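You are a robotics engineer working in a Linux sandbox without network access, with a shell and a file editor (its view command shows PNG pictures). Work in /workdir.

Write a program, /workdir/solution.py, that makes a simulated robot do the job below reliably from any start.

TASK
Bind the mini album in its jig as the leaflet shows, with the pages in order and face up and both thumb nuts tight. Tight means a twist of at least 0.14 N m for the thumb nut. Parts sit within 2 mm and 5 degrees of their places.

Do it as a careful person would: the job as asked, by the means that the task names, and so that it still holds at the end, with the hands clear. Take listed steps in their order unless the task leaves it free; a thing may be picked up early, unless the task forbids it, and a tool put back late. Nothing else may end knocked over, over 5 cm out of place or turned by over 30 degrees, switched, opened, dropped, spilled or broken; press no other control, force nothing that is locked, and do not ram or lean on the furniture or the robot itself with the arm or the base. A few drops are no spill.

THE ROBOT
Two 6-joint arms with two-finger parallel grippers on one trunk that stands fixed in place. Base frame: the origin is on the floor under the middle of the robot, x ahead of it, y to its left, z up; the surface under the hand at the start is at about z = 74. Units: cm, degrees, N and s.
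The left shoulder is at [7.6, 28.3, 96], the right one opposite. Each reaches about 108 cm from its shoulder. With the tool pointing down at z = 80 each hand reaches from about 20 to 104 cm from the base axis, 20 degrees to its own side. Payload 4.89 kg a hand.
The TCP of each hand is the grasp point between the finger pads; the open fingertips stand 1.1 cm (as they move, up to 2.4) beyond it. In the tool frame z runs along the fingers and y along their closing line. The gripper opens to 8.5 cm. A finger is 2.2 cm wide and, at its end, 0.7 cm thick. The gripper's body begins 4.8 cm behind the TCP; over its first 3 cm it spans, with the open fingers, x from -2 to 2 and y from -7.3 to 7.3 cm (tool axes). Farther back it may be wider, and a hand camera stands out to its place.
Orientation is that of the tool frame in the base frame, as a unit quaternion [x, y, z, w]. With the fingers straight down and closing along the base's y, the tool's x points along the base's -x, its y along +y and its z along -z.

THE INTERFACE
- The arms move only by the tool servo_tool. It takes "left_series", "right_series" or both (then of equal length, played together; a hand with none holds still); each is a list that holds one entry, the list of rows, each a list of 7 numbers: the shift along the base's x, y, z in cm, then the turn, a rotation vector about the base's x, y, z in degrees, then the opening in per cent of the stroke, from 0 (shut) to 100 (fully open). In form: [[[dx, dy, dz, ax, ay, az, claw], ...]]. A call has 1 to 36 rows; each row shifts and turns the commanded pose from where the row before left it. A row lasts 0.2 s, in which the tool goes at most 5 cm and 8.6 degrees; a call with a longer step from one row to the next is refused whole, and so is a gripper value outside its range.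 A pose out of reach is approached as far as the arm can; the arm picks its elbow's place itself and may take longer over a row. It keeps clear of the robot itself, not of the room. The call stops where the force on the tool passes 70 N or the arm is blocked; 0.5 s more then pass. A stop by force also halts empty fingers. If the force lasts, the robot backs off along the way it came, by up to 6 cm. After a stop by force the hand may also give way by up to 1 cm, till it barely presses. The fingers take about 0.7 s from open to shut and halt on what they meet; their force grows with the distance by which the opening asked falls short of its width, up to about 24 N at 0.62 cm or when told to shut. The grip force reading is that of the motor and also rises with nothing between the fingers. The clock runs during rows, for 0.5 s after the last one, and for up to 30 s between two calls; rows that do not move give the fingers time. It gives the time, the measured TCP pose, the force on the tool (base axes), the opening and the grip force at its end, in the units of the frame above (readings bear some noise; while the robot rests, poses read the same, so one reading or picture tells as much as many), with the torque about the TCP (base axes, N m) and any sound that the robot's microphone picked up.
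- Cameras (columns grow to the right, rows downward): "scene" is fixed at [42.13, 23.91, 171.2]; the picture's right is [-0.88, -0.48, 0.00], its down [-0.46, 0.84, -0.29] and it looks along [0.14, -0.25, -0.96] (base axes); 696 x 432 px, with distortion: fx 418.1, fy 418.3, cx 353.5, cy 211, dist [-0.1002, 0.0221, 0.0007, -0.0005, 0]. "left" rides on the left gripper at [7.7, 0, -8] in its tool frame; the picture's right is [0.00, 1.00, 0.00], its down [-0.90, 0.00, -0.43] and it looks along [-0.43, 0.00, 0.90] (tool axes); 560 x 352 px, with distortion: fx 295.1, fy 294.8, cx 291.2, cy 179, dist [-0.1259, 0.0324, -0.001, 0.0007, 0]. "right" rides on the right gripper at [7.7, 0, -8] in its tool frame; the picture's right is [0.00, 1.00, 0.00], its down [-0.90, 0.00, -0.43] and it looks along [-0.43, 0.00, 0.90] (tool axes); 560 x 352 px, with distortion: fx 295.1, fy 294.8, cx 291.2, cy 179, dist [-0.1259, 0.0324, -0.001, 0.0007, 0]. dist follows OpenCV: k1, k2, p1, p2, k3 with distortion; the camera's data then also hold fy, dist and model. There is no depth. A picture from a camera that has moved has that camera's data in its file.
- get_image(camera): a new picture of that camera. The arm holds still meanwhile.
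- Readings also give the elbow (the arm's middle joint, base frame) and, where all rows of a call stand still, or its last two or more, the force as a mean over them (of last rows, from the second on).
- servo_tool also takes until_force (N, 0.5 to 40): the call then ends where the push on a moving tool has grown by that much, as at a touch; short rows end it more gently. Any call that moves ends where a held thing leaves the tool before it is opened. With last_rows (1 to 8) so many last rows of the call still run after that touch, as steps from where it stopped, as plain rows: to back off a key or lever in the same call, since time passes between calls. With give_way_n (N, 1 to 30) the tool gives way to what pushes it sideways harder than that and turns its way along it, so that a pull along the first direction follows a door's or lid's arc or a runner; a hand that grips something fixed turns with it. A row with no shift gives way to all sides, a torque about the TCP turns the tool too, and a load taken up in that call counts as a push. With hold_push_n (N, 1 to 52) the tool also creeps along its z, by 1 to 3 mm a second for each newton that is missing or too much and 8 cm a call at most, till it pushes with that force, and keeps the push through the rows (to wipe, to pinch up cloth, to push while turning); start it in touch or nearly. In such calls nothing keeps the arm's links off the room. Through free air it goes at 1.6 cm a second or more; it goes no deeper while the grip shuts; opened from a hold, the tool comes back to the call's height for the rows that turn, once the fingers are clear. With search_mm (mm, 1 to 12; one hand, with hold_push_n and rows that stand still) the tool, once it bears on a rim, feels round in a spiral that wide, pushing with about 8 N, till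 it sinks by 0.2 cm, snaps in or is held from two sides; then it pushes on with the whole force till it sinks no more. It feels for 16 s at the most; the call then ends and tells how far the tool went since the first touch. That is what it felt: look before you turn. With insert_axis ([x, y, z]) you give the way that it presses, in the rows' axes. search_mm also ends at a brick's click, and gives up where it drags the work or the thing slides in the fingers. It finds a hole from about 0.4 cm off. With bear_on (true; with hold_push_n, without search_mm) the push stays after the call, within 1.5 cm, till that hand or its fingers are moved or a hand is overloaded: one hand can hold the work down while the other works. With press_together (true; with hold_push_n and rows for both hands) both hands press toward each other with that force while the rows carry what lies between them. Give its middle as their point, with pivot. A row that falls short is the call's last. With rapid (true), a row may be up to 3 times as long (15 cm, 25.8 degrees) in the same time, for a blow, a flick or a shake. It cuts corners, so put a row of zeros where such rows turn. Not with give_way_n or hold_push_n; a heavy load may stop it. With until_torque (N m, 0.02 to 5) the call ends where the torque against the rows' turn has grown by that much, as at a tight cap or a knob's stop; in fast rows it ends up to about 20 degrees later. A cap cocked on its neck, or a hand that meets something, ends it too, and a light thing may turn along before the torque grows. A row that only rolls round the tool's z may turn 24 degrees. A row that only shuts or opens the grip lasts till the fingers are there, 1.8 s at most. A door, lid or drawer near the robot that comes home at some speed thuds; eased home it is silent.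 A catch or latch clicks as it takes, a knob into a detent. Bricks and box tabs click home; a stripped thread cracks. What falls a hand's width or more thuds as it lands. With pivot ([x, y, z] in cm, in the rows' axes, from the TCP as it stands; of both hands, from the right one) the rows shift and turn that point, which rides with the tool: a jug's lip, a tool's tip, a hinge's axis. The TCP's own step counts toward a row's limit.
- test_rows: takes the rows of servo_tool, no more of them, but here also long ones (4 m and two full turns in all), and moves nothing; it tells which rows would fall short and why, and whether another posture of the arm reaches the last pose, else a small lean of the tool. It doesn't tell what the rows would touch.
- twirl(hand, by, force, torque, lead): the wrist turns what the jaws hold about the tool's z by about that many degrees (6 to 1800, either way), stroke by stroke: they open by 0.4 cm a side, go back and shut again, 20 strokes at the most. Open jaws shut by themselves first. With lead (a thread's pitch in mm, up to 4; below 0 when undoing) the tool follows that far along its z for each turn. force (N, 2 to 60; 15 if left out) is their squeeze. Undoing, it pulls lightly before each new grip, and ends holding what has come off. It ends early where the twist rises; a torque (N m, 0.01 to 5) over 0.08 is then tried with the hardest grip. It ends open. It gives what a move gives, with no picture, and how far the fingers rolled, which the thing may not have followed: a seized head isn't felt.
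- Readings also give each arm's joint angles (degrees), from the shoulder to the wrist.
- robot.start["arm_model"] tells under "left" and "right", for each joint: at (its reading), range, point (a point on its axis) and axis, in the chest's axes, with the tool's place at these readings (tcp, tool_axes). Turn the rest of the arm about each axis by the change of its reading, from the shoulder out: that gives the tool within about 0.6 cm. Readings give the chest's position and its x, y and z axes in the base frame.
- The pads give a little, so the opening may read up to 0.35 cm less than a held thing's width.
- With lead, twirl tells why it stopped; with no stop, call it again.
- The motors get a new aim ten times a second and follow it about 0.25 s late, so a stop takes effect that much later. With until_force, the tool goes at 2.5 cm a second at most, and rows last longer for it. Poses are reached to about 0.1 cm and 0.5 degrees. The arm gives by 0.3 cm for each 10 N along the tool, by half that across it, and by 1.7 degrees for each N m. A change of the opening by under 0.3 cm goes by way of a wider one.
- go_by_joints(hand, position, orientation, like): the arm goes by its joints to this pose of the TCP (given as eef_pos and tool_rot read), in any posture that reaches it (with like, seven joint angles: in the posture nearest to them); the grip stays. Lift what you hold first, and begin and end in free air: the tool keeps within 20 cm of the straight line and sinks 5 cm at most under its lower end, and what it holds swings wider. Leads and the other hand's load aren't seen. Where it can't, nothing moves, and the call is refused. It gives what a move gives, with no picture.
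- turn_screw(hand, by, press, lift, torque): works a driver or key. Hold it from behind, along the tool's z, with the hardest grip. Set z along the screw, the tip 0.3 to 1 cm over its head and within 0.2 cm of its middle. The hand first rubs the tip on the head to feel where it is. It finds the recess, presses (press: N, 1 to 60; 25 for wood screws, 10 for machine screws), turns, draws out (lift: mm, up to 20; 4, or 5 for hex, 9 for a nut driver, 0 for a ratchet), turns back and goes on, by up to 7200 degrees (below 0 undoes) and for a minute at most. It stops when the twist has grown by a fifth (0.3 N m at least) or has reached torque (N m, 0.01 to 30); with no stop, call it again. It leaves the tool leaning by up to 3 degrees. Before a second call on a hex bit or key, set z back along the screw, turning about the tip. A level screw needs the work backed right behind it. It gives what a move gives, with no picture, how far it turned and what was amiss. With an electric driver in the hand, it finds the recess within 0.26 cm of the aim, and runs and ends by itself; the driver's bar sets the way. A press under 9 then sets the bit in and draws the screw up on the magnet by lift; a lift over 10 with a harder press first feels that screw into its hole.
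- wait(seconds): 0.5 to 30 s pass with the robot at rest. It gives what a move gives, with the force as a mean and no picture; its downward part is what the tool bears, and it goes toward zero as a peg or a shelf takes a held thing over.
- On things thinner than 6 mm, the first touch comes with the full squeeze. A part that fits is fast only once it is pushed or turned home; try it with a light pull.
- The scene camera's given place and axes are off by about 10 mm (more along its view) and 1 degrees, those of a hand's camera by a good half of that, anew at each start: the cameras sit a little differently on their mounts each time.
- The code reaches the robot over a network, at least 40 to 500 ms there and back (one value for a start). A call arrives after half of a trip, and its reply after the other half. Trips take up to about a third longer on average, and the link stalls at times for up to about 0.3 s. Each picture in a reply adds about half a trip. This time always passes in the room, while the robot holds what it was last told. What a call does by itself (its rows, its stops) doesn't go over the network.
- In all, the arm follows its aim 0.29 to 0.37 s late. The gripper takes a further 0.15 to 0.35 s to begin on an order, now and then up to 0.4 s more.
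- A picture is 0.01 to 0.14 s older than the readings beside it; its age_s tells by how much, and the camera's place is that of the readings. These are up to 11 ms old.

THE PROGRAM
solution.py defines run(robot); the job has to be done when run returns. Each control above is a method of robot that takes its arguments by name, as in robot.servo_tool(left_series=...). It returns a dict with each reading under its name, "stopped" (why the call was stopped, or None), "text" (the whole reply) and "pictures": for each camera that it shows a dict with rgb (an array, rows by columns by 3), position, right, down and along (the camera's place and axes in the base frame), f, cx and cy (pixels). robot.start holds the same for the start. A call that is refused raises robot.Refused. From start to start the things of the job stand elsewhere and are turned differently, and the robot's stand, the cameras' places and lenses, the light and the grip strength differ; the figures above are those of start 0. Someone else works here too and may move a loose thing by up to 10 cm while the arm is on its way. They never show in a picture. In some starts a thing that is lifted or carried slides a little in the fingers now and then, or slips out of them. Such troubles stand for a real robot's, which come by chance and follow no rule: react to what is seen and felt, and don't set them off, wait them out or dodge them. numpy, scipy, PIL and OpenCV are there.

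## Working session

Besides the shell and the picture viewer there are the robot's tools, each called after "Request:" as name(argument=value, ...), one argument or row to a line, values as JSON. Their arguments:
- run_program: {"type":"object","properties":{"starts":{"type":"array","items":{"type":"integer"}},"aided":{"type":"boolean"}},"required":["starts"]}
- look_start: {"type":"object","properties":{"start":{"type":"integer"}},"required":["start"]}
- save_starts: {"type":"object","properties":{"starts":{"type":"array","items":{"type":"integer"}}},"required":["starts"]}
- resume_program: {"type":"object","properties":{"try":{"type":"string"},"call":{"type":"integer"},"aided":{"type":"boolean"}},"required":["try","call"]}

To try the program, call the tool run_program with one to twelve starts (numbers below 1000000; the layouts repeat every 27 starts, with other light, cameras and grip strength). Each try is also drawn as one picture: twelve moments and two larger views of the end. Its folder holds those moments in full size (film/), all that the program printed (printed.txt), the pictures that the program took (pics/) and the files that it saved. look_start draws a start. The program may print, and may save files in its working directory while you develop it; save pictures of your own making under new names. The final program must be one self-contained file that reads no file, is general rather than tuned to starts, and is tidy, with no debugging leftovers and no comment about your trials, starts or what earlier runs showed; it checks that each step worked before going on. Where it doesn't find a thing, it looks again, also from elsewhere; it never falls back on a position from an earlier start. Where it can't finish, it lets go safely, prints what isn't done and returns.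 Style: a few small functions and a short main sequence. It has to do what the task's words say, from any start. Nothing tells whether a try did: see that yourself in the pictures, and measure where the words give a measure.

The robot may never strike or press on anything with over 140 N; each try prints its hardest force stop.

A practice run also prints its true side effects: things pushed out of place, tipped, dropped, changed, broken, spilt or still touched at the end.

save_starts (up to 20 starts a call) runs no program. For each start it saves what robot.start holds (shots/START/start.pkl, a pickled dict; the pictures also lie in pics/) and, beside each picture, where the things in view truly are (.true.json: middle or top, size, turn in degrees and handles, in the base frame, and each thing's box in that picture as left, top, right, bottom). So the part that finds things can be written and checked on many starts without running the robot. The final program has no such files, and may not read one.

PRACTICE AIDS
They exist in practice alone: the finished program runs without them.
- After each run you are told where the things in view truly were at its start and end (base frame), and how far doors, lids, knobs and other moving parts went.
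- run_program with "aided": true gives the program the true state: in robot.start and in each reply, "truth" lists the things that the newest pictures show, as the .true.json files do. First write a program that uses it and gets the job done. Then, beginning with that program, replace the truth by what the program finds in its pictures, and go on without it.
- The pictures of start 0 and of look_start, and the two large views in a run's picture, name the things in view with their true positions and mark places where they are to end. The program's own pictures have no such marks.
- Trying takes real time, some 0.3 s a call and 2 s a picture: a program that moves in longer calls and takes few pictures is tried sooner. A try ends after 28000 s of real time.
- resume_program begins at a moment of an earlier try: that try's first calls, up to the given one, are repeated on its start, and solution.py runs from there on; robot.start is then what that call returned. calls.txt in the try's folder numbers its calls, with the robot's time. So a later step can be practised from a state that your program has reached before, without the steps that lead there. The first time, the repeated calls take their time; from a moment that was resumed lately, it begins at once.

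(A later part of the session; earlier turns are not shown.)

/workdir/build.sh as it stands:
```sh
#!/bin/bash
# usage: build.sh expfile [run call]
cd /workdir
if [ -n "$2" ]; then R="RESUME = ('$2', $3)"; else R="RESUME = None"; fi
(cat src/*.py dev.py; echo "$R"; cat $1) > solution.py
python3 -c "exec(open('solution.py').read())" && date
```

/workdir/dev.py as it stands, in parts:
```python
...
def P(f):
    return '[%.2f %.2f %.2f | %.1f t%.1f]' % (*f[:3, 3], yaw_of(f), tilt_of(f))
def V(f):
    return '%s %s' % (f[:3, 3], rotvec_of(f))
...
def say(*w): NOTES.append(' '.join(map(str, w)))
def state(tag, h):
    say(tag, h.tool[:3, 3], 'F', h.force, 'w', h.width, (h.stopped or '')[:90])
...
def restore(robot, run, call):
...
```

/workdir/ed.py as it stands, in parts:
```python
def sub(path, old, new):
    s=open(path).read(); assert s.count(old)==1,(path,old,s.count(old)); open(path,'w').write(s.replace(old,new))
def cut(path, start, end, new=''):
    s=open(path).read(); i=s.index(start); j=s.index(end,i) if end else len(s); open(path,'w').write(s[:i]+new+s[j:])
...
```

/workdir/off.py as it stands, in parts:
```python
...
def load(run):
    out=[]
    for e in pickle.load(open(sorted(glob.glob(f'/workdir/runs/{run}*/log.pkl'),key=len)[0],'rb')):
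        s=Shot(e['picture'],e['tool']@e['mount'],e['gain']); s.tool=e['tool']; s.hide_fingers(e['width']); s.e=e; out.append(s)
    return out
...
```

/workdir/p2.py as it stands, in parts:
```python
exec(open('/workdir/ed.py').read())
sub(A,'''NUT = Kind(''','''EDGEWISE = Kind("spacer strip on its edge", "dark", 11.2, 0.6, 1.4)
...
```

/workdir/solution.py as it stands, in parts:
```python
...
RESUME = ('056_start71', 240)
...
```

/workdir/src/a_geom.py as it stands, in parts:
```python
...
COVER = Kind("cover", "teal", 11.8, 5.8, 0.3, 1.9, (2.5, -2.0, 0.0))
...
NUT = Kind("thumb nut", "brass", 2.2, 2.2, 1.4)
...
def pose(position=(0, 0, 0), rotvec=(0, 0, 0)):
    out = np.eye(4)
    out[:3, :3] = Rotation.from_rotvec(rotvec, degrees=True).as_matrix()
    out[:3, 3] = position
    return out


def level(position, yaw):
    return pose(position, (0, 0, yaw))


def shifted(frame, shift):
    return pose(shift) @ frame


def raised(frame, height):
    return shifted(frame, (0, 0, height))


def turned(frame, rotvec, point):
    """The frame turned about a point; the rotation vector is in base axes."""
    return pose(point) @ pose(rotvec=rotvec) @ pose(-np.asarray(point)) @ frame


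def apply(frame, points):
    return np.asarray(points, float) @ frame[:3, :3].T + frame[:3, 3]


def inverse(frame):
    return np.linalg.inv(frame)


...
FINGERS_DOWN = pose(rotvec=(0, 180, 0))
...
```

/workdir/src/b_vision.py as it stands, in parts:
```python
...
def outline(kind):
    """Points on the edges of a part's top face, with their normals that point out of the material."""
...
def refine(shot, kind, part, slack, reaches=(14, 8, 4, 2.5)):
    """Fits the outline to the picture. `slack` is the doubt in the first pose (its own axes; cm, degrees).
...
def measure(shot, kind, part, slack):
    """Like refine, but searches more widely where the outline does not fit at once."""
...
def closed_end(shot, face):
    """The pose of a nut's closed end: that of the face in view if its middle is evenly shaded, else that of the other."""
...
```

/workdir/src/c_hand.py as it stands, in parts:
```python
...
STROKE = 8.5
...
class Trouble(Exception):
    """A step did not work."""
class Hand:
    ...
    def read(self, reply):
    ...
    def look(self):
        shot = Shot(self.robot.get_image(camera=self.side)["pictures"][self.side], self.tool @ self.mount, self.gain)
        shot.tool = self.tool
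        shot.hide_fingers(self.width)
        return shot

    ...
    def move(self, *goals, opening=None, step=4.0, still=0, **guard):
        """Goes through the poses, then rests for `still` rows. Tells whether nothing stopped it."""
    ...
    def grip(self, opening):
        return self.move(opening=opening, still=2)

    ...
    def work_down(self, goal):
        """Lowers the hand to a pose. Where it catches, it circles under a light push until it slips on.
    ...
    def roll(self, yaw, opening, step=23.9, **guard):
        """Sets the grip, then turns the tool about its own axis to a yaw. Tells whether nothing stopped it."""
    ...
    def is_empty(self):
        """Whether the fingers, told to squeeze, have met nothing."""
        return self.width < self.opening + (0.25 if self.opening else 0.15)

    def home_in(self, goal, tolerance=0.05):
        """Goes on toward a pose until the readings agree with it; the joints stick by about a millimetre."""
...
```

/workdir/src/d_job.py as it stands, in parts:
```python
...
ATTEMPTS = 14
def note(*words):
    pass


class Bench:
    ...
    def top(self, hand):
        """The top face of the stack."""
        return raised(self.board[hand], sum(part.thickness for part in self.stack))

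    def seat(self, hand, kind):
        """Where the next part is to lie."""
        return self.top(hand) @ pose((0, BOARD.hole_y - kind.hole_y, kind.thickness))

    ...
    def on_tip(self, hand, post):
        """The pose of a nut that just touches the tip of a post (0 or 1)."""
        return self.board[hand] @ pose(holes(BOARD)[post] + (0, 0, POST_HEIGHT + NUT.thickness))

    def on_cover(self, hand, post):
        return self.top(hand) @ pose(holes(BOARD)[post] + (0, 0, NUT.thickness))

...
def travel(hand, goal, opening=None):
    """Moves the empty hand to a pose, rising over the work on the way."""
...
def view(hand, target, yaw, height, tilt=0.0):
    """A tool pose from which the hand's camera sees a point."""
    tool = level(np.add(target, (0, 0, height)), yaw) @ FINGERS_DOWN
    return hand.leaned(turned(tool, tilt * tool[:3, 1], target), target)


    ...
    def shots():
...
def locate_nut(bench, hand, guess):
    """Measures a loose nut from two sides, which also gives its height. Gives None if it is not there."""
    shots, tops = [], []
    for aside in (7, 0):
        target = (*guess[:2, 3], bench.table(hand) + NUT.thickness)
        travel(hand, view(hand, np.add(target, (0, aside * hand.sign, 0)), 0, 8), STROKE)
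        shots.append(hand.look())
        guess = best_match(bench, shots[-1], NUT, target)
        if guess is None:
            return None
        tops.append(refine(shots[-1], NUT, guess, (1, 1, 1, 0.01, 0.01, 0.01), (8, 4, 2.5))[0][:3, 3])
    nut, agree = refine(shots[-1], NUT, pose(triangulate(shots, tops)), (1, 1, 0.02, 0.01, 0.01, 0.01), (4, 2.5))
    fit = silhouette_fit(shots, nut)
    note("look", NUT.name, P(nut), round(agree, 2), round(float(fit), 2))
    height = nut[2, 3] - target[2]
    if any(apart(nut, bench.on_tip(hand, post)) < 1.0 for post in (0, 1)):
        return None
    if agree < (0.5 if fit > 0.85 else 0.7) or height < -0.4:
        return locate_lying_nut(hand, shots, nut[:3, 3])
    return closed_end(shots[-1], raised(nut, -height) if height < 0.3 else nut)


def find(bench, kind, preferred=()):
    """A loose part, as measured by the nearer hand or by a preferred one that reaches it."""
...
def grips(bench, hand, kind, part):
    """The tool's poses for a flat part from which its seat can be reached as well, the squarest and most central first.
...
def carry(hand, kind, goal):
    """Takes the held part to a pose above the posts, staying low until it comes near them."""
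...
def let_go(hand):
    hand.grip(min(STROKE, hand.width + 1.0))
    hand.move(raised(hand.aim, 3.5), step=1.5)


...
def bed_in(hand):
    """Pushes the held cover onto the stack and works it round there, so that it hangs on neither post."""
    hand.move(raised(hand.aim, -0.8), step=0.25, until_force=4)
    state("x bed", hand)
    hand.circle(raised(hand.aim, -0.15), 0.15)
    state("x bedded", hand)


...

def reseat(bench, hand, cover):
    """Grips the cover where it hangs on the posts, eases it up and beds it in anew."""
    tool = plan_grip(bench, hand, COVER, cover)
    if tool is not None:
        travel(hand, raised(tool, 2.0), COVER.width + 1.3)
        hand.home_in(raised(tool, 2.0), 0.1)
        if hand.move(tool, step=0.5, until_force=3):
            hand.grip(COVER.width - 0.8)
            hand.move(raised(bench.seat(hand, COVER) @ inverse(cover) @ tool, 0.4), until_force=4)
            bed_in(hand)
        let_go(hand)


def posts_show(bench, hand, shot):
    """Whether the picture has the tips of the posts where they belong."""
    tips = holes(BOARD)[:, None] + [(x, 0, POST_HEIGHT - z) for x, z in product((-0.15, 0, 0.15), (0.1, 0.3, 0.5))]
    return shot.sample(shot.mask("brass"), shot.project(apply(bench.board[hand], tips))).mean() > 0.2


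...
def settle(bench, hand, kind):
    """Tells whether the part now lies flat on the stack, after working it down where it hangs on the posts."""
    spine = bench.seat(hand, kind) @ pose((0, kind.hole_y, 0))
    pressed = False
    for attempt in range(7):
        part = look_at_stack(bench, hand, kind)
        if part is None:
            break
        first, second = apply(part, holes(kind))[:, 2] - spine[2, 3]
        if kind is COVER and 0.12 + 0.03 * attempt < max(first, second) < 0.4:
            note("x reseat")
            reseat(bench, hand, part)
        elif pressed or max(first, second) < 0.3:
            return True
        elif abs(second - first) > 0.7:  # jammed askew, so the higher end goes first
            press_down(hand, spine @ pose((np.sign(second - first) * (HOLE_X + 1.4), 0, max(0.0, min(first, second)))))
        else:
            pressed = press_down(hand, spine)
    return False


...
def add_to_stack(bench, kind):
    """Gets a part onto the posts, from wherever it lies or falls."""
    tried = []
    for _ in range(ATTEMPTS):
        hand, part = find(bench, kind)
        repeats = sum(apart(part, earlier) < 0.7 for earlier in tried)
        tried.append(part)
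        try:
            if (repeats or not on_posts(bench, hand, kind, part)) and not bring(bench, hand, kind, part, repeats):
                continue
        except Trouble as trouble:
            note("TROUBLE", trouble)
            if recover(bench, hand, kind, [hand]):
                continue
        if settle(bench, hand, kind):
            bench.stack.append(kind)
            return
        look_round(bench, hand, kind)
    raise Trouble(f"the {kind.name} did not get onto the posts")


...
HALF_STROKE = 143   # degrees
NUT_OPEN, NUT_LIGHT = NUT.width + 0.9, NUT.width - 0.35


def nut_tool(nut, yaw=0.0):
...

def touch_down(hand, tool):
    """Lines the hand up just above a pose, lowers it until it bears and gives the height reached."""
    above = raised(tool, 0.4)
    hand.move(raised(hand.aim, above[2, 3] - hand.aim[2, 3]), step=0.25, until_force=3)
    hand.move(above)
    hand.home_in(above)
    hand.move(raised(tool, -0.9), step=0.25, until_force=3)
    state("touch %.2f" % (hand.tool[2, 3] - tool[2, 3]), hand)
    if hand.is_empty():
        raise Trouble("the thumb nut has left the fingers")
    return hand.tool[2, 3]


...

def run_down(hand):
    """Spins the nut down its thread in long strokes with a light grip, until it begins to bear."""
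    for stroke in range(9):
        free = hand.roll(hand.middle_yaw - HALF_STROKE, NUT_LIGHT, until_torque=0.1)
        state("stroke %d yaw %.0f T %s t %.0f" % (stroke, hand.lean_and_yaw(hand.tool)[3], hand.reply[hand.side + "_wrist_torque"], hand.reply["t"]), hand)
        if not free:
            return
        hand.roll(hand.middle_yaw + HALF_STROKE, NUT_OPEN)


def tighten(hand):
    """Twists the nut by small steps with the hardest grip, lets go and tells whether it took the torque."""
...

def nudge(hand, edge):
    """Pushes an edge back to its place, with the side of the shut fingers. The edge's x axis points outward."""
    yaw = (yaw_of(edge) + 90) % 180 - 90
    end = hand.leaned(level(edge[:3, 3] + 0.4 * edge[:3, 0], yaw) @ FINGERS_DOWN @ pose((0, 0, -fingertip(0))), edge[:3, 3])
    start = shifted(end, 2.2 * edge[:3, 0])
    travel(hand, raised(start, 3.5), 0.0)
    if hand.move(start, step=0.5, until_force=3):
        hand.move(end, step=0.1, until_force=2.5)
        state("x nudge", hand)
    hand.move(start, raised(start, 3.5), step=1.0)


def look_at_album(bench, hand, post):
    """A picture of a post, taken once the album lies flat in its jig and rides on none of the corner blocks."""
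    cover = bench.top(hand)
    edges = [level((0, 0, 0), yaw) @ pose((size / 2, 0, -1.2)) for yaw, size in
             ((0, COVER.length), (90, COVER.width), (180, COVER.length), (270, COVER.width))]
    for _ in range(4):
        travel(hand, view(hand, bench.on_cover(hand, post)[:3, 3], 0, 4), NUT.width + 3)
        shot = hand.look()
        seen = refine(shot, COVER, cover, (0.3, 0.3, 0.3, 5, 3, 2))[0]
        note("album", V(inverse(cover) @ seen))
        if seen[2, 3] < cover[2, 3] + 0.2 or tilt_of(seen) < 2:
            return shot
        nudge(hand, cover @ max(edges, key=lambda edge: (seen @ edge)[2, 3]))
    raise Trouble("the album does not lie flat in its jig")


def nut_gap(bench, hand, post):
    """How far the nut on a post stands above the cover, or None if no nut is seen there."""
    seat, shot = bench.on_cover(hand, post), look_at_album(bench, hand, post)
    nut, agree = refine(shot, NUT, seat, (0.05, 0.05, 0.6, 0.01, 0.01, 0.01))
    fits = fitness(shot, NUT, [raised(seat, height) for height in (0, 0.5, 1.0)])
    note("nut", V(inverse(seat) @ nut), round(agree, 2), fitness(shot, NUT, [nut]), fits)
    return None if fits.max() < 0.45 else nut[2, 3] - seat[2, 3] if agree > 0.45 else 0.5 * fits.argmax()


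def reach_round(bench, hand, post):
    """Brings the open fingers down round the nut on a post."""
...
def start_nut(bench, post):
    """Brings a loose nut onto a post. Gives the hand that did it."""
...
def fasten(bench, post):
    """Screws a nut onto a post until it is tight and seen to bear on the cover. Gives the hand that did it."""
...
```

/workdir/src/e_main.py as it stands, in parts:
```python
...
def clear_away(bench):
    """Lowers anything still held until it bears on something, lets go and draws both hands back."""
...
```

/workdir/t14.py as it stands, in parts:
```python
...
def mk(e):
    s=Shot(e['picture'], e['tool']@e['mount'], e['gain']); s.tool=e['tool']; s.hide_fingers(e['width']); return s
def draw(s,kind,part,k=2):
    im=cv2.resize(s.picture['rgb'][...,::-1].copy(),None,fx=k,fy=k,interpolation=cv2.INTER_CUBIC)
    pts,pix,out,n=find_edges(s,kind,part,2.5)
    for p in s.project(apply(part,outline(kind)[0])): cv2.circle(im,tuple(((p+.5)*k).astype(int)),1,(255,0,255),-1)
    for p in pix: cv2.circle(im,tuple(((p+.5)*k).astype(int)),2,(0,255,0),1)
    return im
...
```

```bash
cd /workdir && cat > p3.py <<'E'
exec(open('/workdir/ed.py').read())
sub(D, '''    return closed_end(shots[-1], raised(nut, -height) if height < 0.3 else nut)
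''', '''    if height < 0.3:  # it stands on the table; its outline lies a little under its top
        rim = refine(shots[-1], NUT, raised(nut, -height - 0.1), (1, 1, 0.002, 0.01, 0.01, 0.01), (8, 4, 2.5))[0]
        nut = raised(rim, 0.1)
    return closed_end(shots[-1], nut)
''')
cut(D, 'def touch_down(hand, tool):', 'def run_down(hand):', '''def touch_down(hand, place):
    """Lines the hand up over a place, lowers it until it bears and gives its height above that place."""
    above = raised(place, (hand.aim - place)[2, 3])
    hand.move(above)
    hand.home_in(above)
    hand.move(raised(place, -0.9), step=0.25, until_force=3)
    state("touch %.2f" % (hand.tool - place)[2, 3], hand)
    if hand.is_empty():
        raise Trouble("the thumb nut has left the fingers")
    return (hand.tool - place)[2, 3]


def album_follows(bench, hand):
    """Lifts the held nut by less than the height of the corner blocks and tells whether the album comes along."""
    held = inverse(hand.tool) @ refine(hand.look(), COVER, bench.top(hand), ALBUM_PLAY)[0]
    hand.move(raised(hand.aim, 0.45), step=0.25, still=1)
    seen = refine(hand.look(), COVER, hand.tool @ held, (0.1, 0.1, 0.5, 0.5, 0.5, 0.5), (8, 4, 2.5))[0]
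    note("follows", V(inverse(hand.tool @ held) @ seen), hand.tool[:3, 3])
    return (seen - hand.tool @ held)[2, 3] > -0.22


def set_on_post(bench, hand, post, held):
    """Feels for the place where the held nut catches on a post, and starts its thread under a light push.

    The pads keep the nut midway between them, but it may have slid along them, and down as well."""
    tool = level(bench.on_tip(hand, post)[:3, 3], 0) @ FINGERS_DOWN @ pose(-held[:3, 3] * (1, 0, 1))
    carry(hand, NUT, raised(tool, 1.1))
    hand.move(raised(tool, 0.45), step=0.25, until_force=3)
    for x, y in sorted(product(range(-3, 4), (0, 1, -1)), key=lambda way: np.hypot(way[0], 1.5 * way[1]))[:15]:
        if touch_down(hand, shifted(tool, (0.15 * x, 0.15 * y, 0))) < -0.27:
            break
        if album_follows(bench, hand):
            hand.move(raised(hand.aim, -1.0), step=0.25, until_force=3)
            break
    else:
        raise Trouble("the thumb nut does not find the post")
    hand.roll(hand.middle_yaw - HALF_STROKE, NUT_LIGHT, hold_push_n=2, until_torque=0.1)
    state("sunk %.2f" % (hand.tool[2, 3] - tool[2, 3]), hand)
    let_go(hand)


''')
cut(D, 'def look_at_album(bench, hand, post):', 'def nut_gap(', '''def square_up(bench, hand):
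    """Shuts the fingers on the cover's long edges where they belong, which draws the album back to its place."""
    cover = bench.top(hand)
    for tool, _ in grips(bench, hand, COVER, cover):
        if abs((inverse(tool) @ cover)[0, 3]) < 1.2:  # clear of the nuts
            travel(hand, raised(tool, 3.5), STROKE)
            hand.home_in(raised(tool, 3.5), 0.1)
            if hand.move(tool, step=0.5, until_force=3):
                hand.home_in(tool)
                hand.grip(COVER.width - 0.8)
                state("x square", hand)
            return let_go(hand)


def look_at_album(bench, hand, post):
    """A picture of a post, taken once the album lies flat in its jig and rides on none of the corner blocks."""
    cover = bench.top(hand)
    ends = [level((0, 0, 0), yaw) @ pose((COVER.length / 2, 0, -1.2)) for yaw in (0, 180)]
    for attempt in range(8):
        travel(hand, view(hand, bench.on_cover(hand, post)[:3, 3], 0, 4), NUT.width + 3)
        shot = hand.look()
        seen = refine(shot, COVER, cover, ALBUM_PLAY)[0]
        note("album", V(inverse(cover) @ seen))
        if apply(seen, outline(COVER)[0])[:, 2].max() < cover[2, 3] + 0.3:
            return shot
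        if attempt % 2 == 0:
            square_up(bench, hand)
        else:
            nudge(hand, cover @ max(ends, key=lambda end: (seen @ end)[2, 3]))
    raise Trouble("the album does not lie flat in its jig")


''')
sub(D, '''NUT_OPEN, NUT_LIGHT = NUT.width + 0.9, NUT.width - 0.35
''', '''NUT_OPEN, NUT_LIGHT = NUT.width + 0.9, NUT.width - 0.35
ALBUM_PLAY = (0.3, 0.3, 0.3, 5, 3, 2)
''')
sub(D, '''    for _ in range(ATTEMPTS):
        hand, nut = find(bench, NUT, turners)
''', '''    for _ in range(ATTEMPTS):
        look_at_album(bench, bench.busy, post)
        hand, nut = find(bench, NUT, turners)
''')
E
python3 p3.py && cat ed.py && cat > exp17.py <<'E'

def tr(robot, side, tag):
    r = robot.get_image(camera=side)
    out = []
    for t in r.get('truth', []):
        if t['name'] in ('album back board',) or t['name'] == 'thumb nut' and t['centre'][2] > 77:
            out.append('%s %s y%s t%s' % (t['name'][-5:], t['centre'], t['yaw'], t['tilt']))
    say('TRUE', tag, *out)

_set = set_on_post
def set_on_post(bench, hand, post, held):
    _set(bench, hand, post, shifted(held, ((0.3, -0.2)[post], 0, -0.45)))

def main(robot):
    bench = restore(robot, *RESUME)
    right, left = bench.hands
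    hand = start_nut(bench, 0)
    tr(robot, hand.side, 'started')
    for x, y, yaw in ((0.4, 0, 0), (-0.4, 0, 0), (0, 0.4, 0), (0, -0.4, 0), (0.3, 0.3, 4), (-0.3, -0.3, -4), (0, 0, 6), (0.5, -0.5, -6), (-0.6, 0.6, 0)):
        cover = bench.top(hand)
        tool = next(grips(bench, hand, COVER, cover))[0]
        travel(hand, raised(tool, 3.5), STROKE); hand.move(tool, step=0.5, until_force=3); hand.grip(5.0)
        up = raised(tool, 1.0); hand.move(up, step=0.5)
        off = shifted(turned(up, (0, 0, yaw), cover[:3, 3]), (x, y, 0)); hand.move(off); hand.move(raised(off, -1.0), step=0.25, until_force=2)
        let_go(hand)
        tr(robot, hand.side, 'upset %s %s %s' % (x, y, yaw))
        try: look_at_album(bench, hand, 0)
        except Trouble as e: say('FAILED', e)
        tr(robot, hand.side, 'after')
    reach_round(bench, hand, 0); run_down(hand); tighten(hand); nut_gap(bench, hand, 0); bench.nuts_on.append(bench.on_cover(hand, 0))
    fasten(bench, 1)
    clear_away(bench)
E
./build.sh exp17.py 056_start71 240
```

```text
def sub(path, old, new):
    s=open(path).read(); assert s.count(old)==1,(path,old,s.count(old)); open(path,'w').write(s.replace(old,new))
def cut(path, start, end, new=''):
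    s=open(path).read(); i=s.index(start); j=s.index(end,i) if end else len(s); open(path,'w').write(s[:i]+new+s[j:])
A,B,C,D,M=['/workdir/src/'+n for n in ('a_geom.py','b_vision.py','c_hand.py','d_job.py','e_main.py')]
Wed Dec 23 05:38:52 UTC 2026
```

Request:
resume_program(
  try="056_start71",
  call=240,
  aided=true,
)

```text
start 71: the program ran to its end; ended at 1340 s after 445 calls; force stops 0; side effects: none; picture: runs/058_start71/film.png
truly, at the start (base frame, cm): album page middle [70.3, -21.6, 75.4], turned -114.0 degrees; spacer strip middle [87.3, 29.2, 75.3], turned -76.0 degrees; album page middle [80.3, 27.4, 75.4], turned -76.0 degrees; spacer strip middle [86.3, -28.7, 75.3], turned -114.0 degrees; album page middle [64.0, 23.2, 75.4], turned -76.0 degrees; spacer strip middle [91.1, -30.9, 75.3], turned -114.0 degrees; album page middle [72.1, 25.3, 75.3], turned -76.0 degrees; album cover middle [78.5, -25.3, 75.3], turned -114.0 degrees; thumb nut middle [90.1, 1.0, 74.7], turned 47.0 degrees; thumb nut middle [58.0, -20.0, 74.7], turned -45.0 degrees; ribbed rest middle [80.3, -26.1, 74.6], turned -114.0 degrees; ribbed rest middle [74.9, 26.0, 74.6], turned -76.0 degrees; album back board middle [76.1, -2.0, 76.8], turned -90.0 degrees
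truly, at the end (base frame, cm): album page middle [76.2, -2.0, 75.7], turned -90.0 degrees; spacer strip middle [78.0, -2.0, 76.4], turned -90.0 degrees; album page middle [76.2, -2.1, 76.2], turned -90.0 degrees; spacer strip middle [78.0, -2.1, 76.8], turned -91.0 degrees; album page middle [76.2, -2.0, 76.7], turned -91.0 degrees; spacer strip middle [78.0, -2.1, 75.9], turned -91.0 degrees; album cover middle [76.1, -2.0, 77.4], turned -90.0 degrees; thumb nut middle [78.0, 1.8, 78.6], turned -1.0 degrees; thumb nut middle [78.0, -5.8, 78.2], turned -87.0 degrees; ribbed rest middle [74.9, 26.0, 74.6], turned -76.0 degrees; ribbed rest middle [80.3, -26.1, 74.6], turned -114.0 degrees; clock tower middle [66.7, -69.0, 76.0], turned -90.0 degrees; house roof middle [78.7, -65.5, 77.9], turned -90.0 degrees
```

```bash
cd /workdir && cat runs/058_start71/printed.txt; grep -v "^stroke\|^twist\|^above\|^hole" runs/058_start71/notes.txt | cut -c1-150 | sed 's/stopped in row/st/; s/(left hand).*//; s/(right hand).*//'
```

```text
album [ 0.01 -0.01 -0.01] [-0.2  -0.23 -0.14]
look thumb nut [90.19 0.95 75.14 | 0.0 t0.0] 0.88 0.99
grip [90.09  0.95 76.83] F [-0.18 -0.02 -0.26] w 2.19 
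laid [85.92  4.02 76.84] F [-0.6 -0.2  0.1] w 2.19 st 6 
album [ 0.    0.01 -0.04] [-0.15 -0.3  -0.13]
look thumb nut [85.91 4.04 75.37 | -0.0 t0.0] 0.92 0.98
grip [86.    3.97 76.84] F [-0.13 -0.03  0.  ] w 2.2 
carried [78.4   1.51 82.21] F [-0.2  0.1 -0.8] w 2.2 
touch 0.47 [78.38  1.79 81.26] F [ 0.6 -0.6  1.1] w 2.2 st 2 
follows [-0.02  0.1  -0.39] [0.01 0.05 0.01] [78.27  1.76 81.64]
touch 0.26 [78.19  1.77 81.05] F [-2.5 -0.9 -1.3] w 2.2 st 5 
follows [-0.01 -0.04  0.03] [-0.18 -0.11 -0.04] [78.3   1.68 81.65]
sunk 0.52 [78.27  1.79 81.31] F [-0.5  0.9  2.4] w 2.2 
album [-0.1  -0.18  0.34] [ 3.9   0.22 -2.15]
x square [76.13 -2.02 78.69] F [-0.16 -0.21 -0.13] w 5.99 
album [-0.16 -0.17  0.39] [ 4.04  0.11 -2.  ]
x nudge [76.1   5.17 78.74] F [-0.2 -0.5 -0.4] w 0.0 st 17 
album [-0.05 -0.2   0.38] [ 3.64  0.06 -1.98]
x square [76.09 -2.05 78.71] F [0.02 0.02 0.03] w 5.95 
album [-0.11 -0.18  0.39] [ 3.44  0.24 -1.57]
x nudge [75.96  5.17 78.74] F [0.2 0.7 0. ] w 0.0 st 16 
album [-0.03 -0.21  0.39] [ 3.33  0.12 -1.66]
x square [76.12 -2.03 78.77] F [ 0.01  0.09 -0.06] w 5.95 
album [-0.09 -0.15  0.4 ] [ 3.38 -0.16 -1.1 ]
x nudge [76.24 -8.28 78.67] F [-0.6 -0.4  0.9] w 0.0 
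album [-0.41  0.16 -0.01] [ 3.52 -0.38 -1.58]
nut [ 0.02 -0.   -0.17] [ 0. -0. -0.] 0.12 [0.17] [0.24 0.5  0.59]
TRUE started b nut [78.4, 2.3, 79.2] y-84.0 t0 board [76.2, -1.3, 77.3] y-95.0 t0
TRUE upset 0.4 0 0 b nut [78.7, 2.4, 79.2] y-83.0 t0 board [76.6, -1.2, 77.3] y-94.0 t0
album [-0.45  0.28  0.23] [ 2.89  1.51 -1.98]
x square [76.06 -2.03 78.65] F [ 0.04  0.01 -0.04] w 5.79 
album [-0.54 -0.14  0.14] [2.97 1.98 2.25]
x nudge [76.07  4.86 78.58] F [-0.6  0.7  0.3] w 0.0 st 19 
album [ 0.1   0.03 -0.01] [-0.27 -0.17 -0.09]
TRUE after b nut [78.0, 1.7, 78.7] y-79.0 t0 board [76.1, -2.1, 76.8] y-90.0 t0
TRUE upset -0.4 0 0 b nut [78.0, 1.8, 78.7] y-79.0 t0 board [76.1, -2.0, 76.8] y-90.0 t0
album [ 0.04  0.03 -0.  ] [0.04 0.04 0.09]
TRUE after b nut [78.0, 1.8, 78.7] y-79.0 t0 board [76.1, -2.0, 76.8] y-90.0 t0
TRUE upset 0 0.4 0 b nut [78.0, 2.1, 79.1] y-80.0 t3 board [76.1, -1.6, 77.1] y-90.0 t3
album [-0.3   0.05  0.32] [ 0.72  2.38 -0.3 ]
x square [76.15 -2.07 78.73] F [-0.14  0.06 -0.01] w 5.8 
album [-0.41 -0.09  0.04] [ 1.96 -1.64  0.76]
x nudge [76.24 -8.25 78.65] F [-0.2 -0.8  0.3] w 0.0 
album [-0.47  0.09 -0.1 ] [3.25 2.17 1.81]
TRUE after b nut [78.0, 2.4, 79.2] y-80.0 t3 board [76.1, -1.3, 77.1] y-90.0 t3
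TRUE upset 0 -0.4 0 b nut [78.0, 2.1, 79.1] y-80.0 t3 board [76.1, -1.6, 77.1] y-90.0 t3
album [-0.37 -0.    0.24] [-0.06  2.41 -0.27]
x square [76.08 -1.99 78.65] F [ 0.03 -0.01 -0.1 ] w 5.77 
album [-0.36 -0.04  0.24] [-0.18  2.25 -0.21]
x nudge [76.1   4.87 78.63] F [0.  1.2 0.5] w 0.0 st 19 
album [ 0.11  0.04 -0.01] [-0.16 -0.18  0.14]
TRUE after b nut [78.0, 1.7, 78.7] y-79.0 t0 board [76.1, -2.1, 76.8] y-90.0 t0
TRUE upset 0.3 0.3 4 b nut [77.8, 1.9, 79.1] y-77.0 t3 board [76.0, -1.9, 77.1] y-88.0 t3
album [-0.07 -0.06  0.28] [-0.92  2.05  1.92]
x square [76.09 -2.01 78.74] F [ 0.08  0.01 -0.01] w 5.81 
album [-0.17 -0.05 -0.02] [ 0.66 -1.55  1.36]
TRUE after b nut [78.0, 1.8, 79.1] y-79.0 t2 board [76.1, -1.9, 77.1] y-90.0 t2
TRUE upset -0.3 -0.3 -4 b nut [78.0, 1.7, 78.7] y-80.0 t0 board [76.1, -2.0, 76.8] y-90.0 t0
album [-0.01  0.05  0.03] [-0.06  0.01  0.01]
TRUE after b nut [78.0, 1.7, 78.7] y-80.0 t0 board [76.1, -2.0, 76.8] y-90.0 t0
TRUE upset 0 0 6 b nut [77.7, 1.9, 79.2] y-76.0 t5 board [75.9, -1.9, 77.3] y-86.0 t5
album [-0.04 -0.09  0.41] [-4.61  1.72  4.19]
x square [76.15 -2.   78.71] F [-0.02  0.02  0.12] w 5.79 
album [0.04 0.08 0.24] [-0.08  2.24 -0.04]
x nudge [76.14  4.9  78.71] F [-0.1  0.7  0.2] w 0.01 st 20 
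album [ 0.1   0.08 -0.02] [-0.2  -0.14 -0.05]
TRUE after b nut [78.0, 1.7, 78.7] y-79.0 t0 board [76.1, -2.1, 76.8] y-90.0 t0
TRUE upset 0.5 -0.5 -6 b nut [78.7, 1.6, 79.1] y-84.0 t3 board [76.5, -1.9, 77.1] y-94.0 t3
album [0.   0.19 0.26] [ 3.58  2.08 -1.12]
x square [76.08 -1.95 78.73] F [1.33 0.21 0.25] w 5.85 
album [-0.02 -0.02  0.25] [ 0.74  2.12 -0.89]
x nudge [76.17  4.81 78.72] F [0.1 1.  0.7] w 0.02 st 20 
album [ 0.04  0.   -0.08] [ 0.6  -2.7  -0.23]
TRUE after b nut [78.1, 1.6, 79.1] y-80.0 t3 board [76.1, -2.1, 77.1] y-91.0 t3
TRUE upset -0.6 0.6 0 b nut [77.3, 2.3, 79.1] y-75.0 t3 board [75.7, -1.5, 77.1] y-85.0 t3
album [-0.45 -0.38  0.3 ] [-0.95  1.94  4.36]
x square [76.06 -1.95 78.72] F [-0.34 -0.14  0.15] w 5.84 
album [-0.36 -0.02  0.3 ] [-0.67  2.35  1.68]
x nudge [76.05  4.84 78.59] F [0.4 1.  0.3] w 0.02 st 20 
album [ 0.02 -0.11 -0.04] [-0.15 -2.25  1.74]
TRUE after b nut [77.9, 1.7, 79.1] y-78.0 t3 board [76.0, -2.1, 77.1] y-89.0 t3
album [0.03 0.   0.01] [-0.22  0.04  0.05]
nut [-0.   -0.04  0.36] [ 0. -0. -0.] 0.92 [0.99] [0.89 0.98 0.75]
MARK 597 fasten 1 t=1152 cpu=4
album [ 0.04 -0.01  0.05] [-0.    0.07  0.07]
look thumb nut [57.98 -20.07 75.33 | -0.0 t0.0] 0.79 0.87
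grip [ 58.14 -20.01  76.65] F [0.2  0.05 0.03] w 2.12 
carried [78.02 -5.78 81.55] F [-0.3 -0.9 -0.9] w 2.12 
touch 0.11 [78.01 -5.86 80.71] F [ 2.9  1.7 -0.7] w 2.12 st 4 
follows [-0.01  0.1  -0.04] [ 0.3  -0.1  -0.05] [77.93 -5.83 81.12]
sunk -0.00 [77.92 -5.84 80.6 ] F [-1.2 -0.3  2.2] w 2.12 
album [-0.02 -0.08  0.06] [ 0.18 -0.07 -0.05]
nut [-0.03 -0.03  0.42] [ 0. -0.  0.] 0.83 [0.96] [0.84 0.99 0.75]
album [ 0.03 -0.05  0.03] [ 0.08  0.09 -0.34]
nut [ 0.03 -0.02 -0.06] [ 0. -0.  0.] 0.88 [0.96] [1.   0.77 0.58]
```

```bash
cd /workdir && cat > p4.py <<'E'
exec(open('/workdir/ed.py').read())
cut(D, 'def reseat(bench, hand, cover):', 'def posts_show(', '''def reseat(bench, hand, cover, seat):
    """Grips the cover as it lies on the posts, eases it up and over to its seat and beds it in anew."""
    for tool, _ in grips(bench, hand, COVER, cover):
        if abs((inverse(tool) @ cover)[0, 3]) < 1.2:  # midway between the posts
            travel(hand, raised(tool, 3.0), COVER.width + 1.8)
            hand.home_in(raised(tool, 3.0), 0.1)
            if hand.move(tool, step=0.5, until_force=3):
                hand.grip(COVER.width - 0.8)
                home = seat @ inverse(cover) @ hand.tool
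                above = raised(home, (cover - seat)[2, 3] + 0.35)
                if hand.move(above, step=0.25, until_force=6):
                    hand.home_in(above)
                hand.work_down(home)
                bed_in(hand)
            return let_go(hand)


''')
sub(D, 'reseat(bench, hand, part)', 'reseat(bench, hand, part, bench.seat(hand, kind))')
cut(D, 'def nudge(hand, edge):', 'def nut_gap(', '''def look_at_album(bench, hand, post):
    """A picture of a post, taken once the album lies flat in its jig and rides on none of the corner blocks."""
    cover = bench.top(hand)
    for _ in range(6):
        travel(hand, view(hand, bench.on_cover(hand, post)[:3, 3], 0, 4), NUT.width + 3)
        shot = hand.look()
        seen, agree = refine(shot, COVER, cover, ALBUM_PLAY)
        note("album", V(inverse(cover) @ seen), round(agree, 2), np.linalg.norm(apply(seen - cover, outline(COVER)[0]), axis=1).max().round(2))
        if agree > 0.4 and np.linalg.norm(apply(seen - cover, outline(COVER)[0]), axis=1).max() < 0.28:
            return shot
        travel(hand, view(hand, cover[:3, 3], 0, 7, -15), STROKE)
        seen, agree = measure(hand.look(), COVER, raised(cover, 0.3), (0.6, 0.6, 0.4, 6, 3, 5))
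        note("x askew", P(seen), round(agree, 2))
        reseat(bench, hand, seen, cover)
    raise Trouble("the album does not lie flat in its jig")


''')
cut(D, 'def album_follows(bench, hand):', 'def set_on_post(', '''def album_follows(bench, hand):
    """Lifts the held nut by less than the height of the corner blocks and tells whether the album comes along."""
    low = hand.tool
    held = inverse(low) @ refine(hand.look(), COVER, bench.top(hand), ALBUM_PLAY)[0]
    for height in (0.25, 0.35, 0.45):
        if (hand.tool - low)[2, 3] < 0.22:
            hand.move(raised(low, height), still=1)
    seen = refine(hand.look(), COVER, hand.tool @ held, (0.1, 0.1, 0.5, 0.5, 0.5, 0.5), (8, 4, 2.5))[0]
    note("follows", V(inverse(hand.tool @ held) @ seen), (hand.tool - low)[:3, 3])
    return (seen - hand.tool @ held)[2, 3] > -0.12


''')
sub(D, '''        if touch_down(hand, shifted(tool, (0.15 * x, 0.15 * y, 0))) < -0.27:
            break
        if album_follows(bench, hand):
            hand.move(raised(hand.aim, -1.0), step=0.25, until_force=3)
            break
''', '''        place = shifted(tool, (0.15 * x, 0.15 * y, 0))
        height = touch_down(hand, place)
        if height < -0.27:
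            break
        if album_follows(bench, hand):
            hand.work_down(raised(hand.aim, (place - hand.aim)[2, 3] + height))
            break
''')
E
python3 p4.py && ./build.sh exp17.py 056_start71 240
```

```text
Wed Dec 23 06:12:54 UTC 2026
```

Request:
resume_program(
  try="056_start71",
  call=240,
  aided=true,
)

```text
start 71: the program ran to its end; ended at 1220 s after 435 calls; force stops 0; side effects: none; picture: runs/059_start71/film.png
truly, at the start (base frame, cm): album page middle [70.3, -21.6, 75.4], turned -114.0 degrees; spacer strip middle [87.3, 29.2, 75.3], turned -76.0 degrees; album page middle [80.3, 27.4, 75.4], turned -76.0 degrees; spacer strip middle [86.3, -28.7, 75.3], turned -114.0 degrees; album page middle [64.0, 23.2, 75.4], turned -76.0 degrees; spacer strip middle [91.1, -30.9, 75.3], turned -114.0 degrees; album page middle [72.1, 25.3, 75.3], turned -76.0 degrees; album cover middle [78.5, -25.3, 75.3], turned -114.0 degrees; thumb nut middle [90.1, 1.0, 74.7], turned 47.0 degrees; thumb nut middle [58.0, -20.0, 74.7], turned -45.0 degrees; ribbed rest middle [80.3, -26.1, 74.6], turned -114.0 degrees; ribbed rest middle [74.9, 26.0, 74.6], turned -76.0 degrees; album back board middle [76.1, -2.0, 76.8], turned -90.0 degrees
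truly, at the end (base frame, cm): album page middle [76.2, -2.0, 75.7], turned -89.0 degrees; spacer strip middle [78.0, -2.0, 76.4], turned -89.0 degrees; album page middle [76.2, -2.1, 76.2], turned -90.0 degrees; spacer strip middle [78.0, -2.0, 76.8], turned -90.0 degrees; album page middle [76.2, -2.0, 76.7], turned -90.0 degrees; spacer strip middle [77.9, -2.1, 75.9], turned -90.0 degrees; album cover middle [76.1, -2.1, 77.4], turned -89.0 degrees; thumb nut middle [78.0, 1.8, 78.2], turned 66.0 degrees; thumb nut middle [78.0, -5.8, 78.2], turned -86.0 degrees; ribbed rest middle [74.9, 26.0, 74.6], turned -76.0 degrees; ribbed rest middle [80.3, -26.1, 74.6], turned -114.0 degrees; clock tower middle [66.7, -69.0, 76.0], turned -90.0 degrees; house roof middle [78.7, -65.5, 77.9], turned -90.0 degrees
```

```bash
cd /workdir && cat runs/059_start71/printed.txt; grep -v "^stroke\|^twist\|^above\|^hole\|^x bed" runs/059_start71/notes.txt | cut -c1-150 | sed 's/stopped in row/st/; s/(left hand).*//; s/(right hand).*//'
```

```text
album [0.02 0.   0.03] [-0.   -0.09 -0.08] 0.92 0.05
look thumb nut [90.13 0.96 75.22 | -0.0 t0.0] 0.88 0.98
grip [89.96  1.18 76.85] F [ 0.13 -0.05  0.77] w 2.21 
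laid [85.87  4.07 76.85] F [0.  0.  0.7] w 2.21 st 6 
album [-0.01  0.02 -0.04] [-0.28 -0.28 -0.15] 0.98 0.09
look thumb nut [86.14 3.94 75.12 | 0.0 t0.0] 0.83 0.99
grip [85.81  4.01 76.86] F [-0.26 -0.14  0.1 ] w 2.18 
carried [77.8   1.87 82.07] F [ 0.6 -0.1 -0.2] w 2.18 
touch 0.45 [78.09  1.77 81.26] F [0.4 0.4 0.3] w 2.18 st 3 
follows [ 0.01 -0.1  -0.29] [-0.05 -0.1  -0.02] [0.13 0.04 0.29]
touch 0.38 [77.88  1.74 81.19] F [-1.4  0.   1.2] w 2.18 st 4 
follows [-0.01 -0.02 -0.3 ] [ 0.09 -0.03  0.08] [-0.02  0.    0.32]
touch 0.44 [78.17  1.79 81.25] F [-0.5  0.3  1. ] w 2.18 st 3 
follows [ 0.09  0.02 -0.29] [-0.02  0.01 -0.04] [0.01 0.1  0.29]
touch 0.45 [78.05  1.94 81.26] F [ 0.1 -0.2  0.6] w 2.18 st 3 
follows [ 0.   -0.   -0.31] [ 0.05 -0.02  0.04] [0.   0.02 0.32]
touch 0.44 [78.07  1.61 81.25] F [0.2 0.4 1.1] w 2.18 st 4 
follows [-0.    0.01 -0.31] [-0.04 -0.11  0.01] [-0.02  0.03  0.33]
touch 0.46 [77.87  1.88 81.27] F [ 0.3 -0.4  1.1] w 2.18 st 3 
follows [ 0.11  0.04 -0.38] [-0.09  0.12 -0.18] [-0.05  0.14  0.4 ]
touch 0.44 [77.97  1.69 81.25] F [ 0.7 -1.1  1.1] w 2.18 st 4 
follows [ 0.    0.02 -0.24] [-0.06  0.02 -0.05] [-0.02 -0.03  0.26]
touch 0.45 [78.21  1.96 81.26] F [-0.3  0.2  0.6] w 2.18 st 3 
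follows [ 0.    0.   -0.29] [ 0.04  0.01 -0.03] [ 0.01 -0.03  0.28]
touch 0.46 [78.26  1.55 81.27] F [0.3 0.1 0.4] w 2.18 st 4 
follows [ 0.09 -0.09 -0.28] [-0.04 -0.12 -0.07] [0.11 0.1  0.26]
touch 0.05 [77.77  1.78 80.86] F [-0.2 -0.2 -0.6] w 2.18 st 6 
follows [-0.01  0.03 -0.04] [ 0.45  0.09 -0.23] [-0.09  0.01  0.3 ]
work_down 0.04 [77.7   1.75 80.9 ] F [0.2 0.1 1.2] w 2.18 
sunk 0.24 [77.92  1.82 81.05] F [6.4 1.9 5.3] w 2.18 
album [-0.01 -0.04  0.03] [-0.09 -0.03  0.27] 0.76 0.08
nut [ 0.02 -0.01  0.33] [ 0.  0. -0.] 0.92 [1.] [0.93 0.99 0.75]
TRUE started b nut [78.0, 1.8, 78.7] y-85.0 t0 board [76.1, -2.0, 76.8] y-90.0 t0
TRUE upset 0.4 0 0 b nut [78.0, 1.8, 78.7] y-85.0 t0 board [76.1, -2.0, 76.8] y-90.0 t0
album [-0.   0.1  0. ] [-0.19  0.01 -0.6 ] 0.73 0.17
TRUE after b nut [78.0, 1.8, 78.7] y-85.0 t0 board [76.1, -2.0, 76.8] y-90.0 t0
TRUE upset -0.4 0 0 b nut [78.0, 1.7, 78.7] y-85.0 t0 board [76.1, -2.1, 76.8] y-90.0 t0
album [ 0.03 -0.06  0.03] [-0.08  0.01  0.6 ] 0.74 0.14
TRUE after b nut [78.0, 1.7, 78.7] y-85.0 t0 board [76.1, -2.1, 76.8] y-90.0 t0
TRUE upset 0 0.4 0 b nut [78.1, 2.1, 79.1] y-86.0 t3 board [76.2, -1.6, 77.1] y-91.0 t3
album [-0.44  0.11  0.3 ] [ 0.77  2.26 -0.77] 0.74 0.72
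x askew [76.19 -1.61 77.76 | -91.0 t2.5] 0.79
work_down 0.37 [76.07 -1.95 79.07] F [ 0.2 -0.8  1.4] w 5.81 st 3 
work_down 0.15 [75.98 -1.92 78.85] F [1.9 0.3 3. ] w 5.81 
album [-0.02 -0.02 -0.02] [-0.07 -0.12 -0.24] 0.7 0.05
TRUE after b nut [78.0, 1.8, 78.7] y-85.0 t0 board [76.1, -2.0, 76.8] y-90.0 t0
TRUE upset 0 -0.4 0 b nut [78.0, 1.7, 78.7] y-85.0 t0 board [76.1, -2.1, 76.8] y-90.0 t0
album [ 0.03 -0.01  0.  ] [-0.06 -0.17 -0.26] 0.73 0.06
TRUE after b nut [78.0, 1.7, 78.7] y-85.0 t0 board [76.1, -2.1, 76.8] y-90.0 t0
TRUE upset 0.3 0.3 4 b nut [77.8, 1.8, 79.1] y-84.0 t3 board [76.0, -1.9, 77.1] y-89.0 t3
album [ 0.03 -0.02  0.49] [1.48 0.4  1.35] 0.71 0.62
x askew [76.05 -2.03 78.03 | -88.7 t1.7] 0.75
work_down 0.44 [76.08 -1.93 79.19] F [ 0.  -0.5 -0.1] w 5.77 st 4 
work_down 0.43 [76.05 -1.84 79.18] F [ 0.8 -2.3  7.4] w 5.77 
album [-0.09  0.04  0.15] [0.15 0.71 0.35] 0.65 0.25
TRUE after b nut [78.0, 1.8, 79.1] y-85.0 t2 board [76.1, -1.9, 77.1] y-90.0 t2
TRUE upset -0.3 -0.3 -4 b nut [78.0, 1.6, 79.1] y-87.0 t5 board [76.1, -2.1, 77.1] y-92.0 t5
album [ 0.06 -0.01  0.28] [ 5.08 -0.71 -2.16] 0.72 0.66
x askew [76.07 -2.09 77.80 | -92.4 t5.1] 0.75
work_down 0.45 [76.06 -2.11 79.17] F [-1.1 -0.2  0.8] w 5.82 st 3 
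work_down 0.23 [76.02 -2.   78.95] F [ 0.  -0.4  0.8] w 5.82 st 2 
work_down 0.00 [76.   -2.03 78.72] F [3.  0.7 0. ] w 5.82 
album [ 0.11 -0.02  0.02] [-0.19 -0.05  0.38] 0.76 0.14
TRUE after b nut [78.0, 1.7, 78.7] y-85.0 t0 board [76.1, -2.1, 76.8] y-90.0 t0
TRUE upset 0 0 6 b nut [78.0, 1.8, 78.7] y-85.0 t0 board [76.1, -2.0, 76.8] y-90.0 t0
album [0.08 0.04 0.11] [ 1.94 -0.13  0.81] 0.75 0.25
TRUE after b nut [78.0, 1.8, 78.7] y-85.0 t0 board [76.1, -2.0, 76.8] y-90.0 t0
TRUE upset 0.5 -0.5 -6 b nut [78.9, 1.7, 79.2] y-90.0 t3 board [76.6, -1.9, 77.3] y-95.0 t3
album [-0.13  0.22  0.27] [ 4.09 -1.53 -0.89] 0.39 0.64
x askew [76.67 -1.93 78.10 | -95.1 t1.5] 0.73
work_down 0.27 [76.14 -2.19 78.92] F [ 0.4 -0.1  0.4] w 5.8 st 4 
work_down 0.07 [76.1  -2.05 78.72] F [ 0.5 -1.   2.1] w 5.8 
album [-0.04  0.06 -0.01] [-0.07 -0.06 -0.18] 0.78 0.09
TRUE after b nut [78.0, 1.7, 78.7] y-86.0 t0 board [76.1, -2.0, 76.8] y-90.0 t0
TRUE upset -0.6 0.6 0 b nut [78.0, 1.8, 78.7] y-85.0 t0 board [76.1, -2.0, 76.8] y-90.0 t0
album [-0.03  0.02 -0.01] [-0.21 -0.13  0.04] 0.76 0.04
TRUE after b nut [78.0, 1.8, 78.7] y-85.0 t0 board [76.1, -2.0, 76.8] y-90.0 t0
album [ 0.03  0.07 -0.01] [-0.33 -0.03  0.69] 0.74 0.15
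nut [-0.    0.01 -0.1 ] [-0.  0. -0.] 0.96 [0.99] [1.   0.8  0.61]
MARK 563 fasten 1 t=1005 cpu=5
album [0.06 0.03 0.01] [-0.08 -0.18  0.59] 0.7 0.13
look thumb nut [57.97 -20.06 75.31 | -0.0 t0.0] 0.83 0.84
grip [ 58.12 -20.11  76.73] F [ 0.03 -0.01  0.06] w 2.13 
carried [77.89 -5.84 81.9 ] F [-0.4  0.4 -0.2] w 2.13 
touch 0.45 [77.92 -5.8  81.13] F [-0.9  0.4  1.5] w 2.13 st 2 
follows [-0.    0.   -0.29] [-0.01  0.01  0.01] [ 0.01 -0.01  0.31]
touch 0.44 [77.77 -5.77 81.12] F [ 0.  -0.4  0.4] w 2.13 st 4 
follows [-0.    0.01 -0.25] [ 0.   -0.03 -0.01] [0.01 0.02 0.27]
touch 0.07 [78.04 -5.82 80.75] F [0.1 0.4 1.5] w 2.13 st 5 
follows [ 0.01  0.06 -0.07] [ 0.21 -0.03  0.03] [-0.06  0.06  0.32]
work_down 0.09 [77.97 -5.77 80.84] F [ 0.4 -0.6 -0.9] w 2.13 
sunk 0.04 [77.94 -5.85 80.72] F [-1.2 -1.   2.3] w 2.13 
album [ 0.01 -0.02  0.06] [ 0.   -0.19  0.47] 0.53 0.09
nut [-0.01 -0.03  0.43] [ 0. -0.  0.] 0.88 [0.95] [0.83 1.   0.75]
album [0.09 0.01 0.02] [-0.03 -0.04  0.67] 0.54 0.14
nut [ 0.05 -0.02 -0.05] [ 0. -0. -0.] 0.92 [0.96] [1.   0.78 0.58]
```

```bash
cd /workdir && cat > t21.py <<'E'
from t14 import *
L=pickle.load(open('runs/059_start71/log.pkl','rb'))
ims=[]
S=pickle.loads(pickle.load(open('runs/056_start71/snaps.pkl','rb'))[240]); cover=raised(S['board'][1],2.0)
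for e in L:
    n=' '.join(e.get('notes',[]))
    if e['who']=='look_at_album' and ('0.71 0.62' in n or '0.65 0.25' in n or '0.75 0.25' in n or '0.74 0.72' in n):
        s=mk(e); seen,a=refine(s,COVER,cover,ALBUM_PLAY); ims.append(draw(s,COVER,seen)[100:560,60:860])
cv2.imwrite('my/a.png',np.vstack([np.hstack(ims[:2]),np.hstack(ims[2:4])]))
E
python3 t21.py
```

```text
(no output)
```

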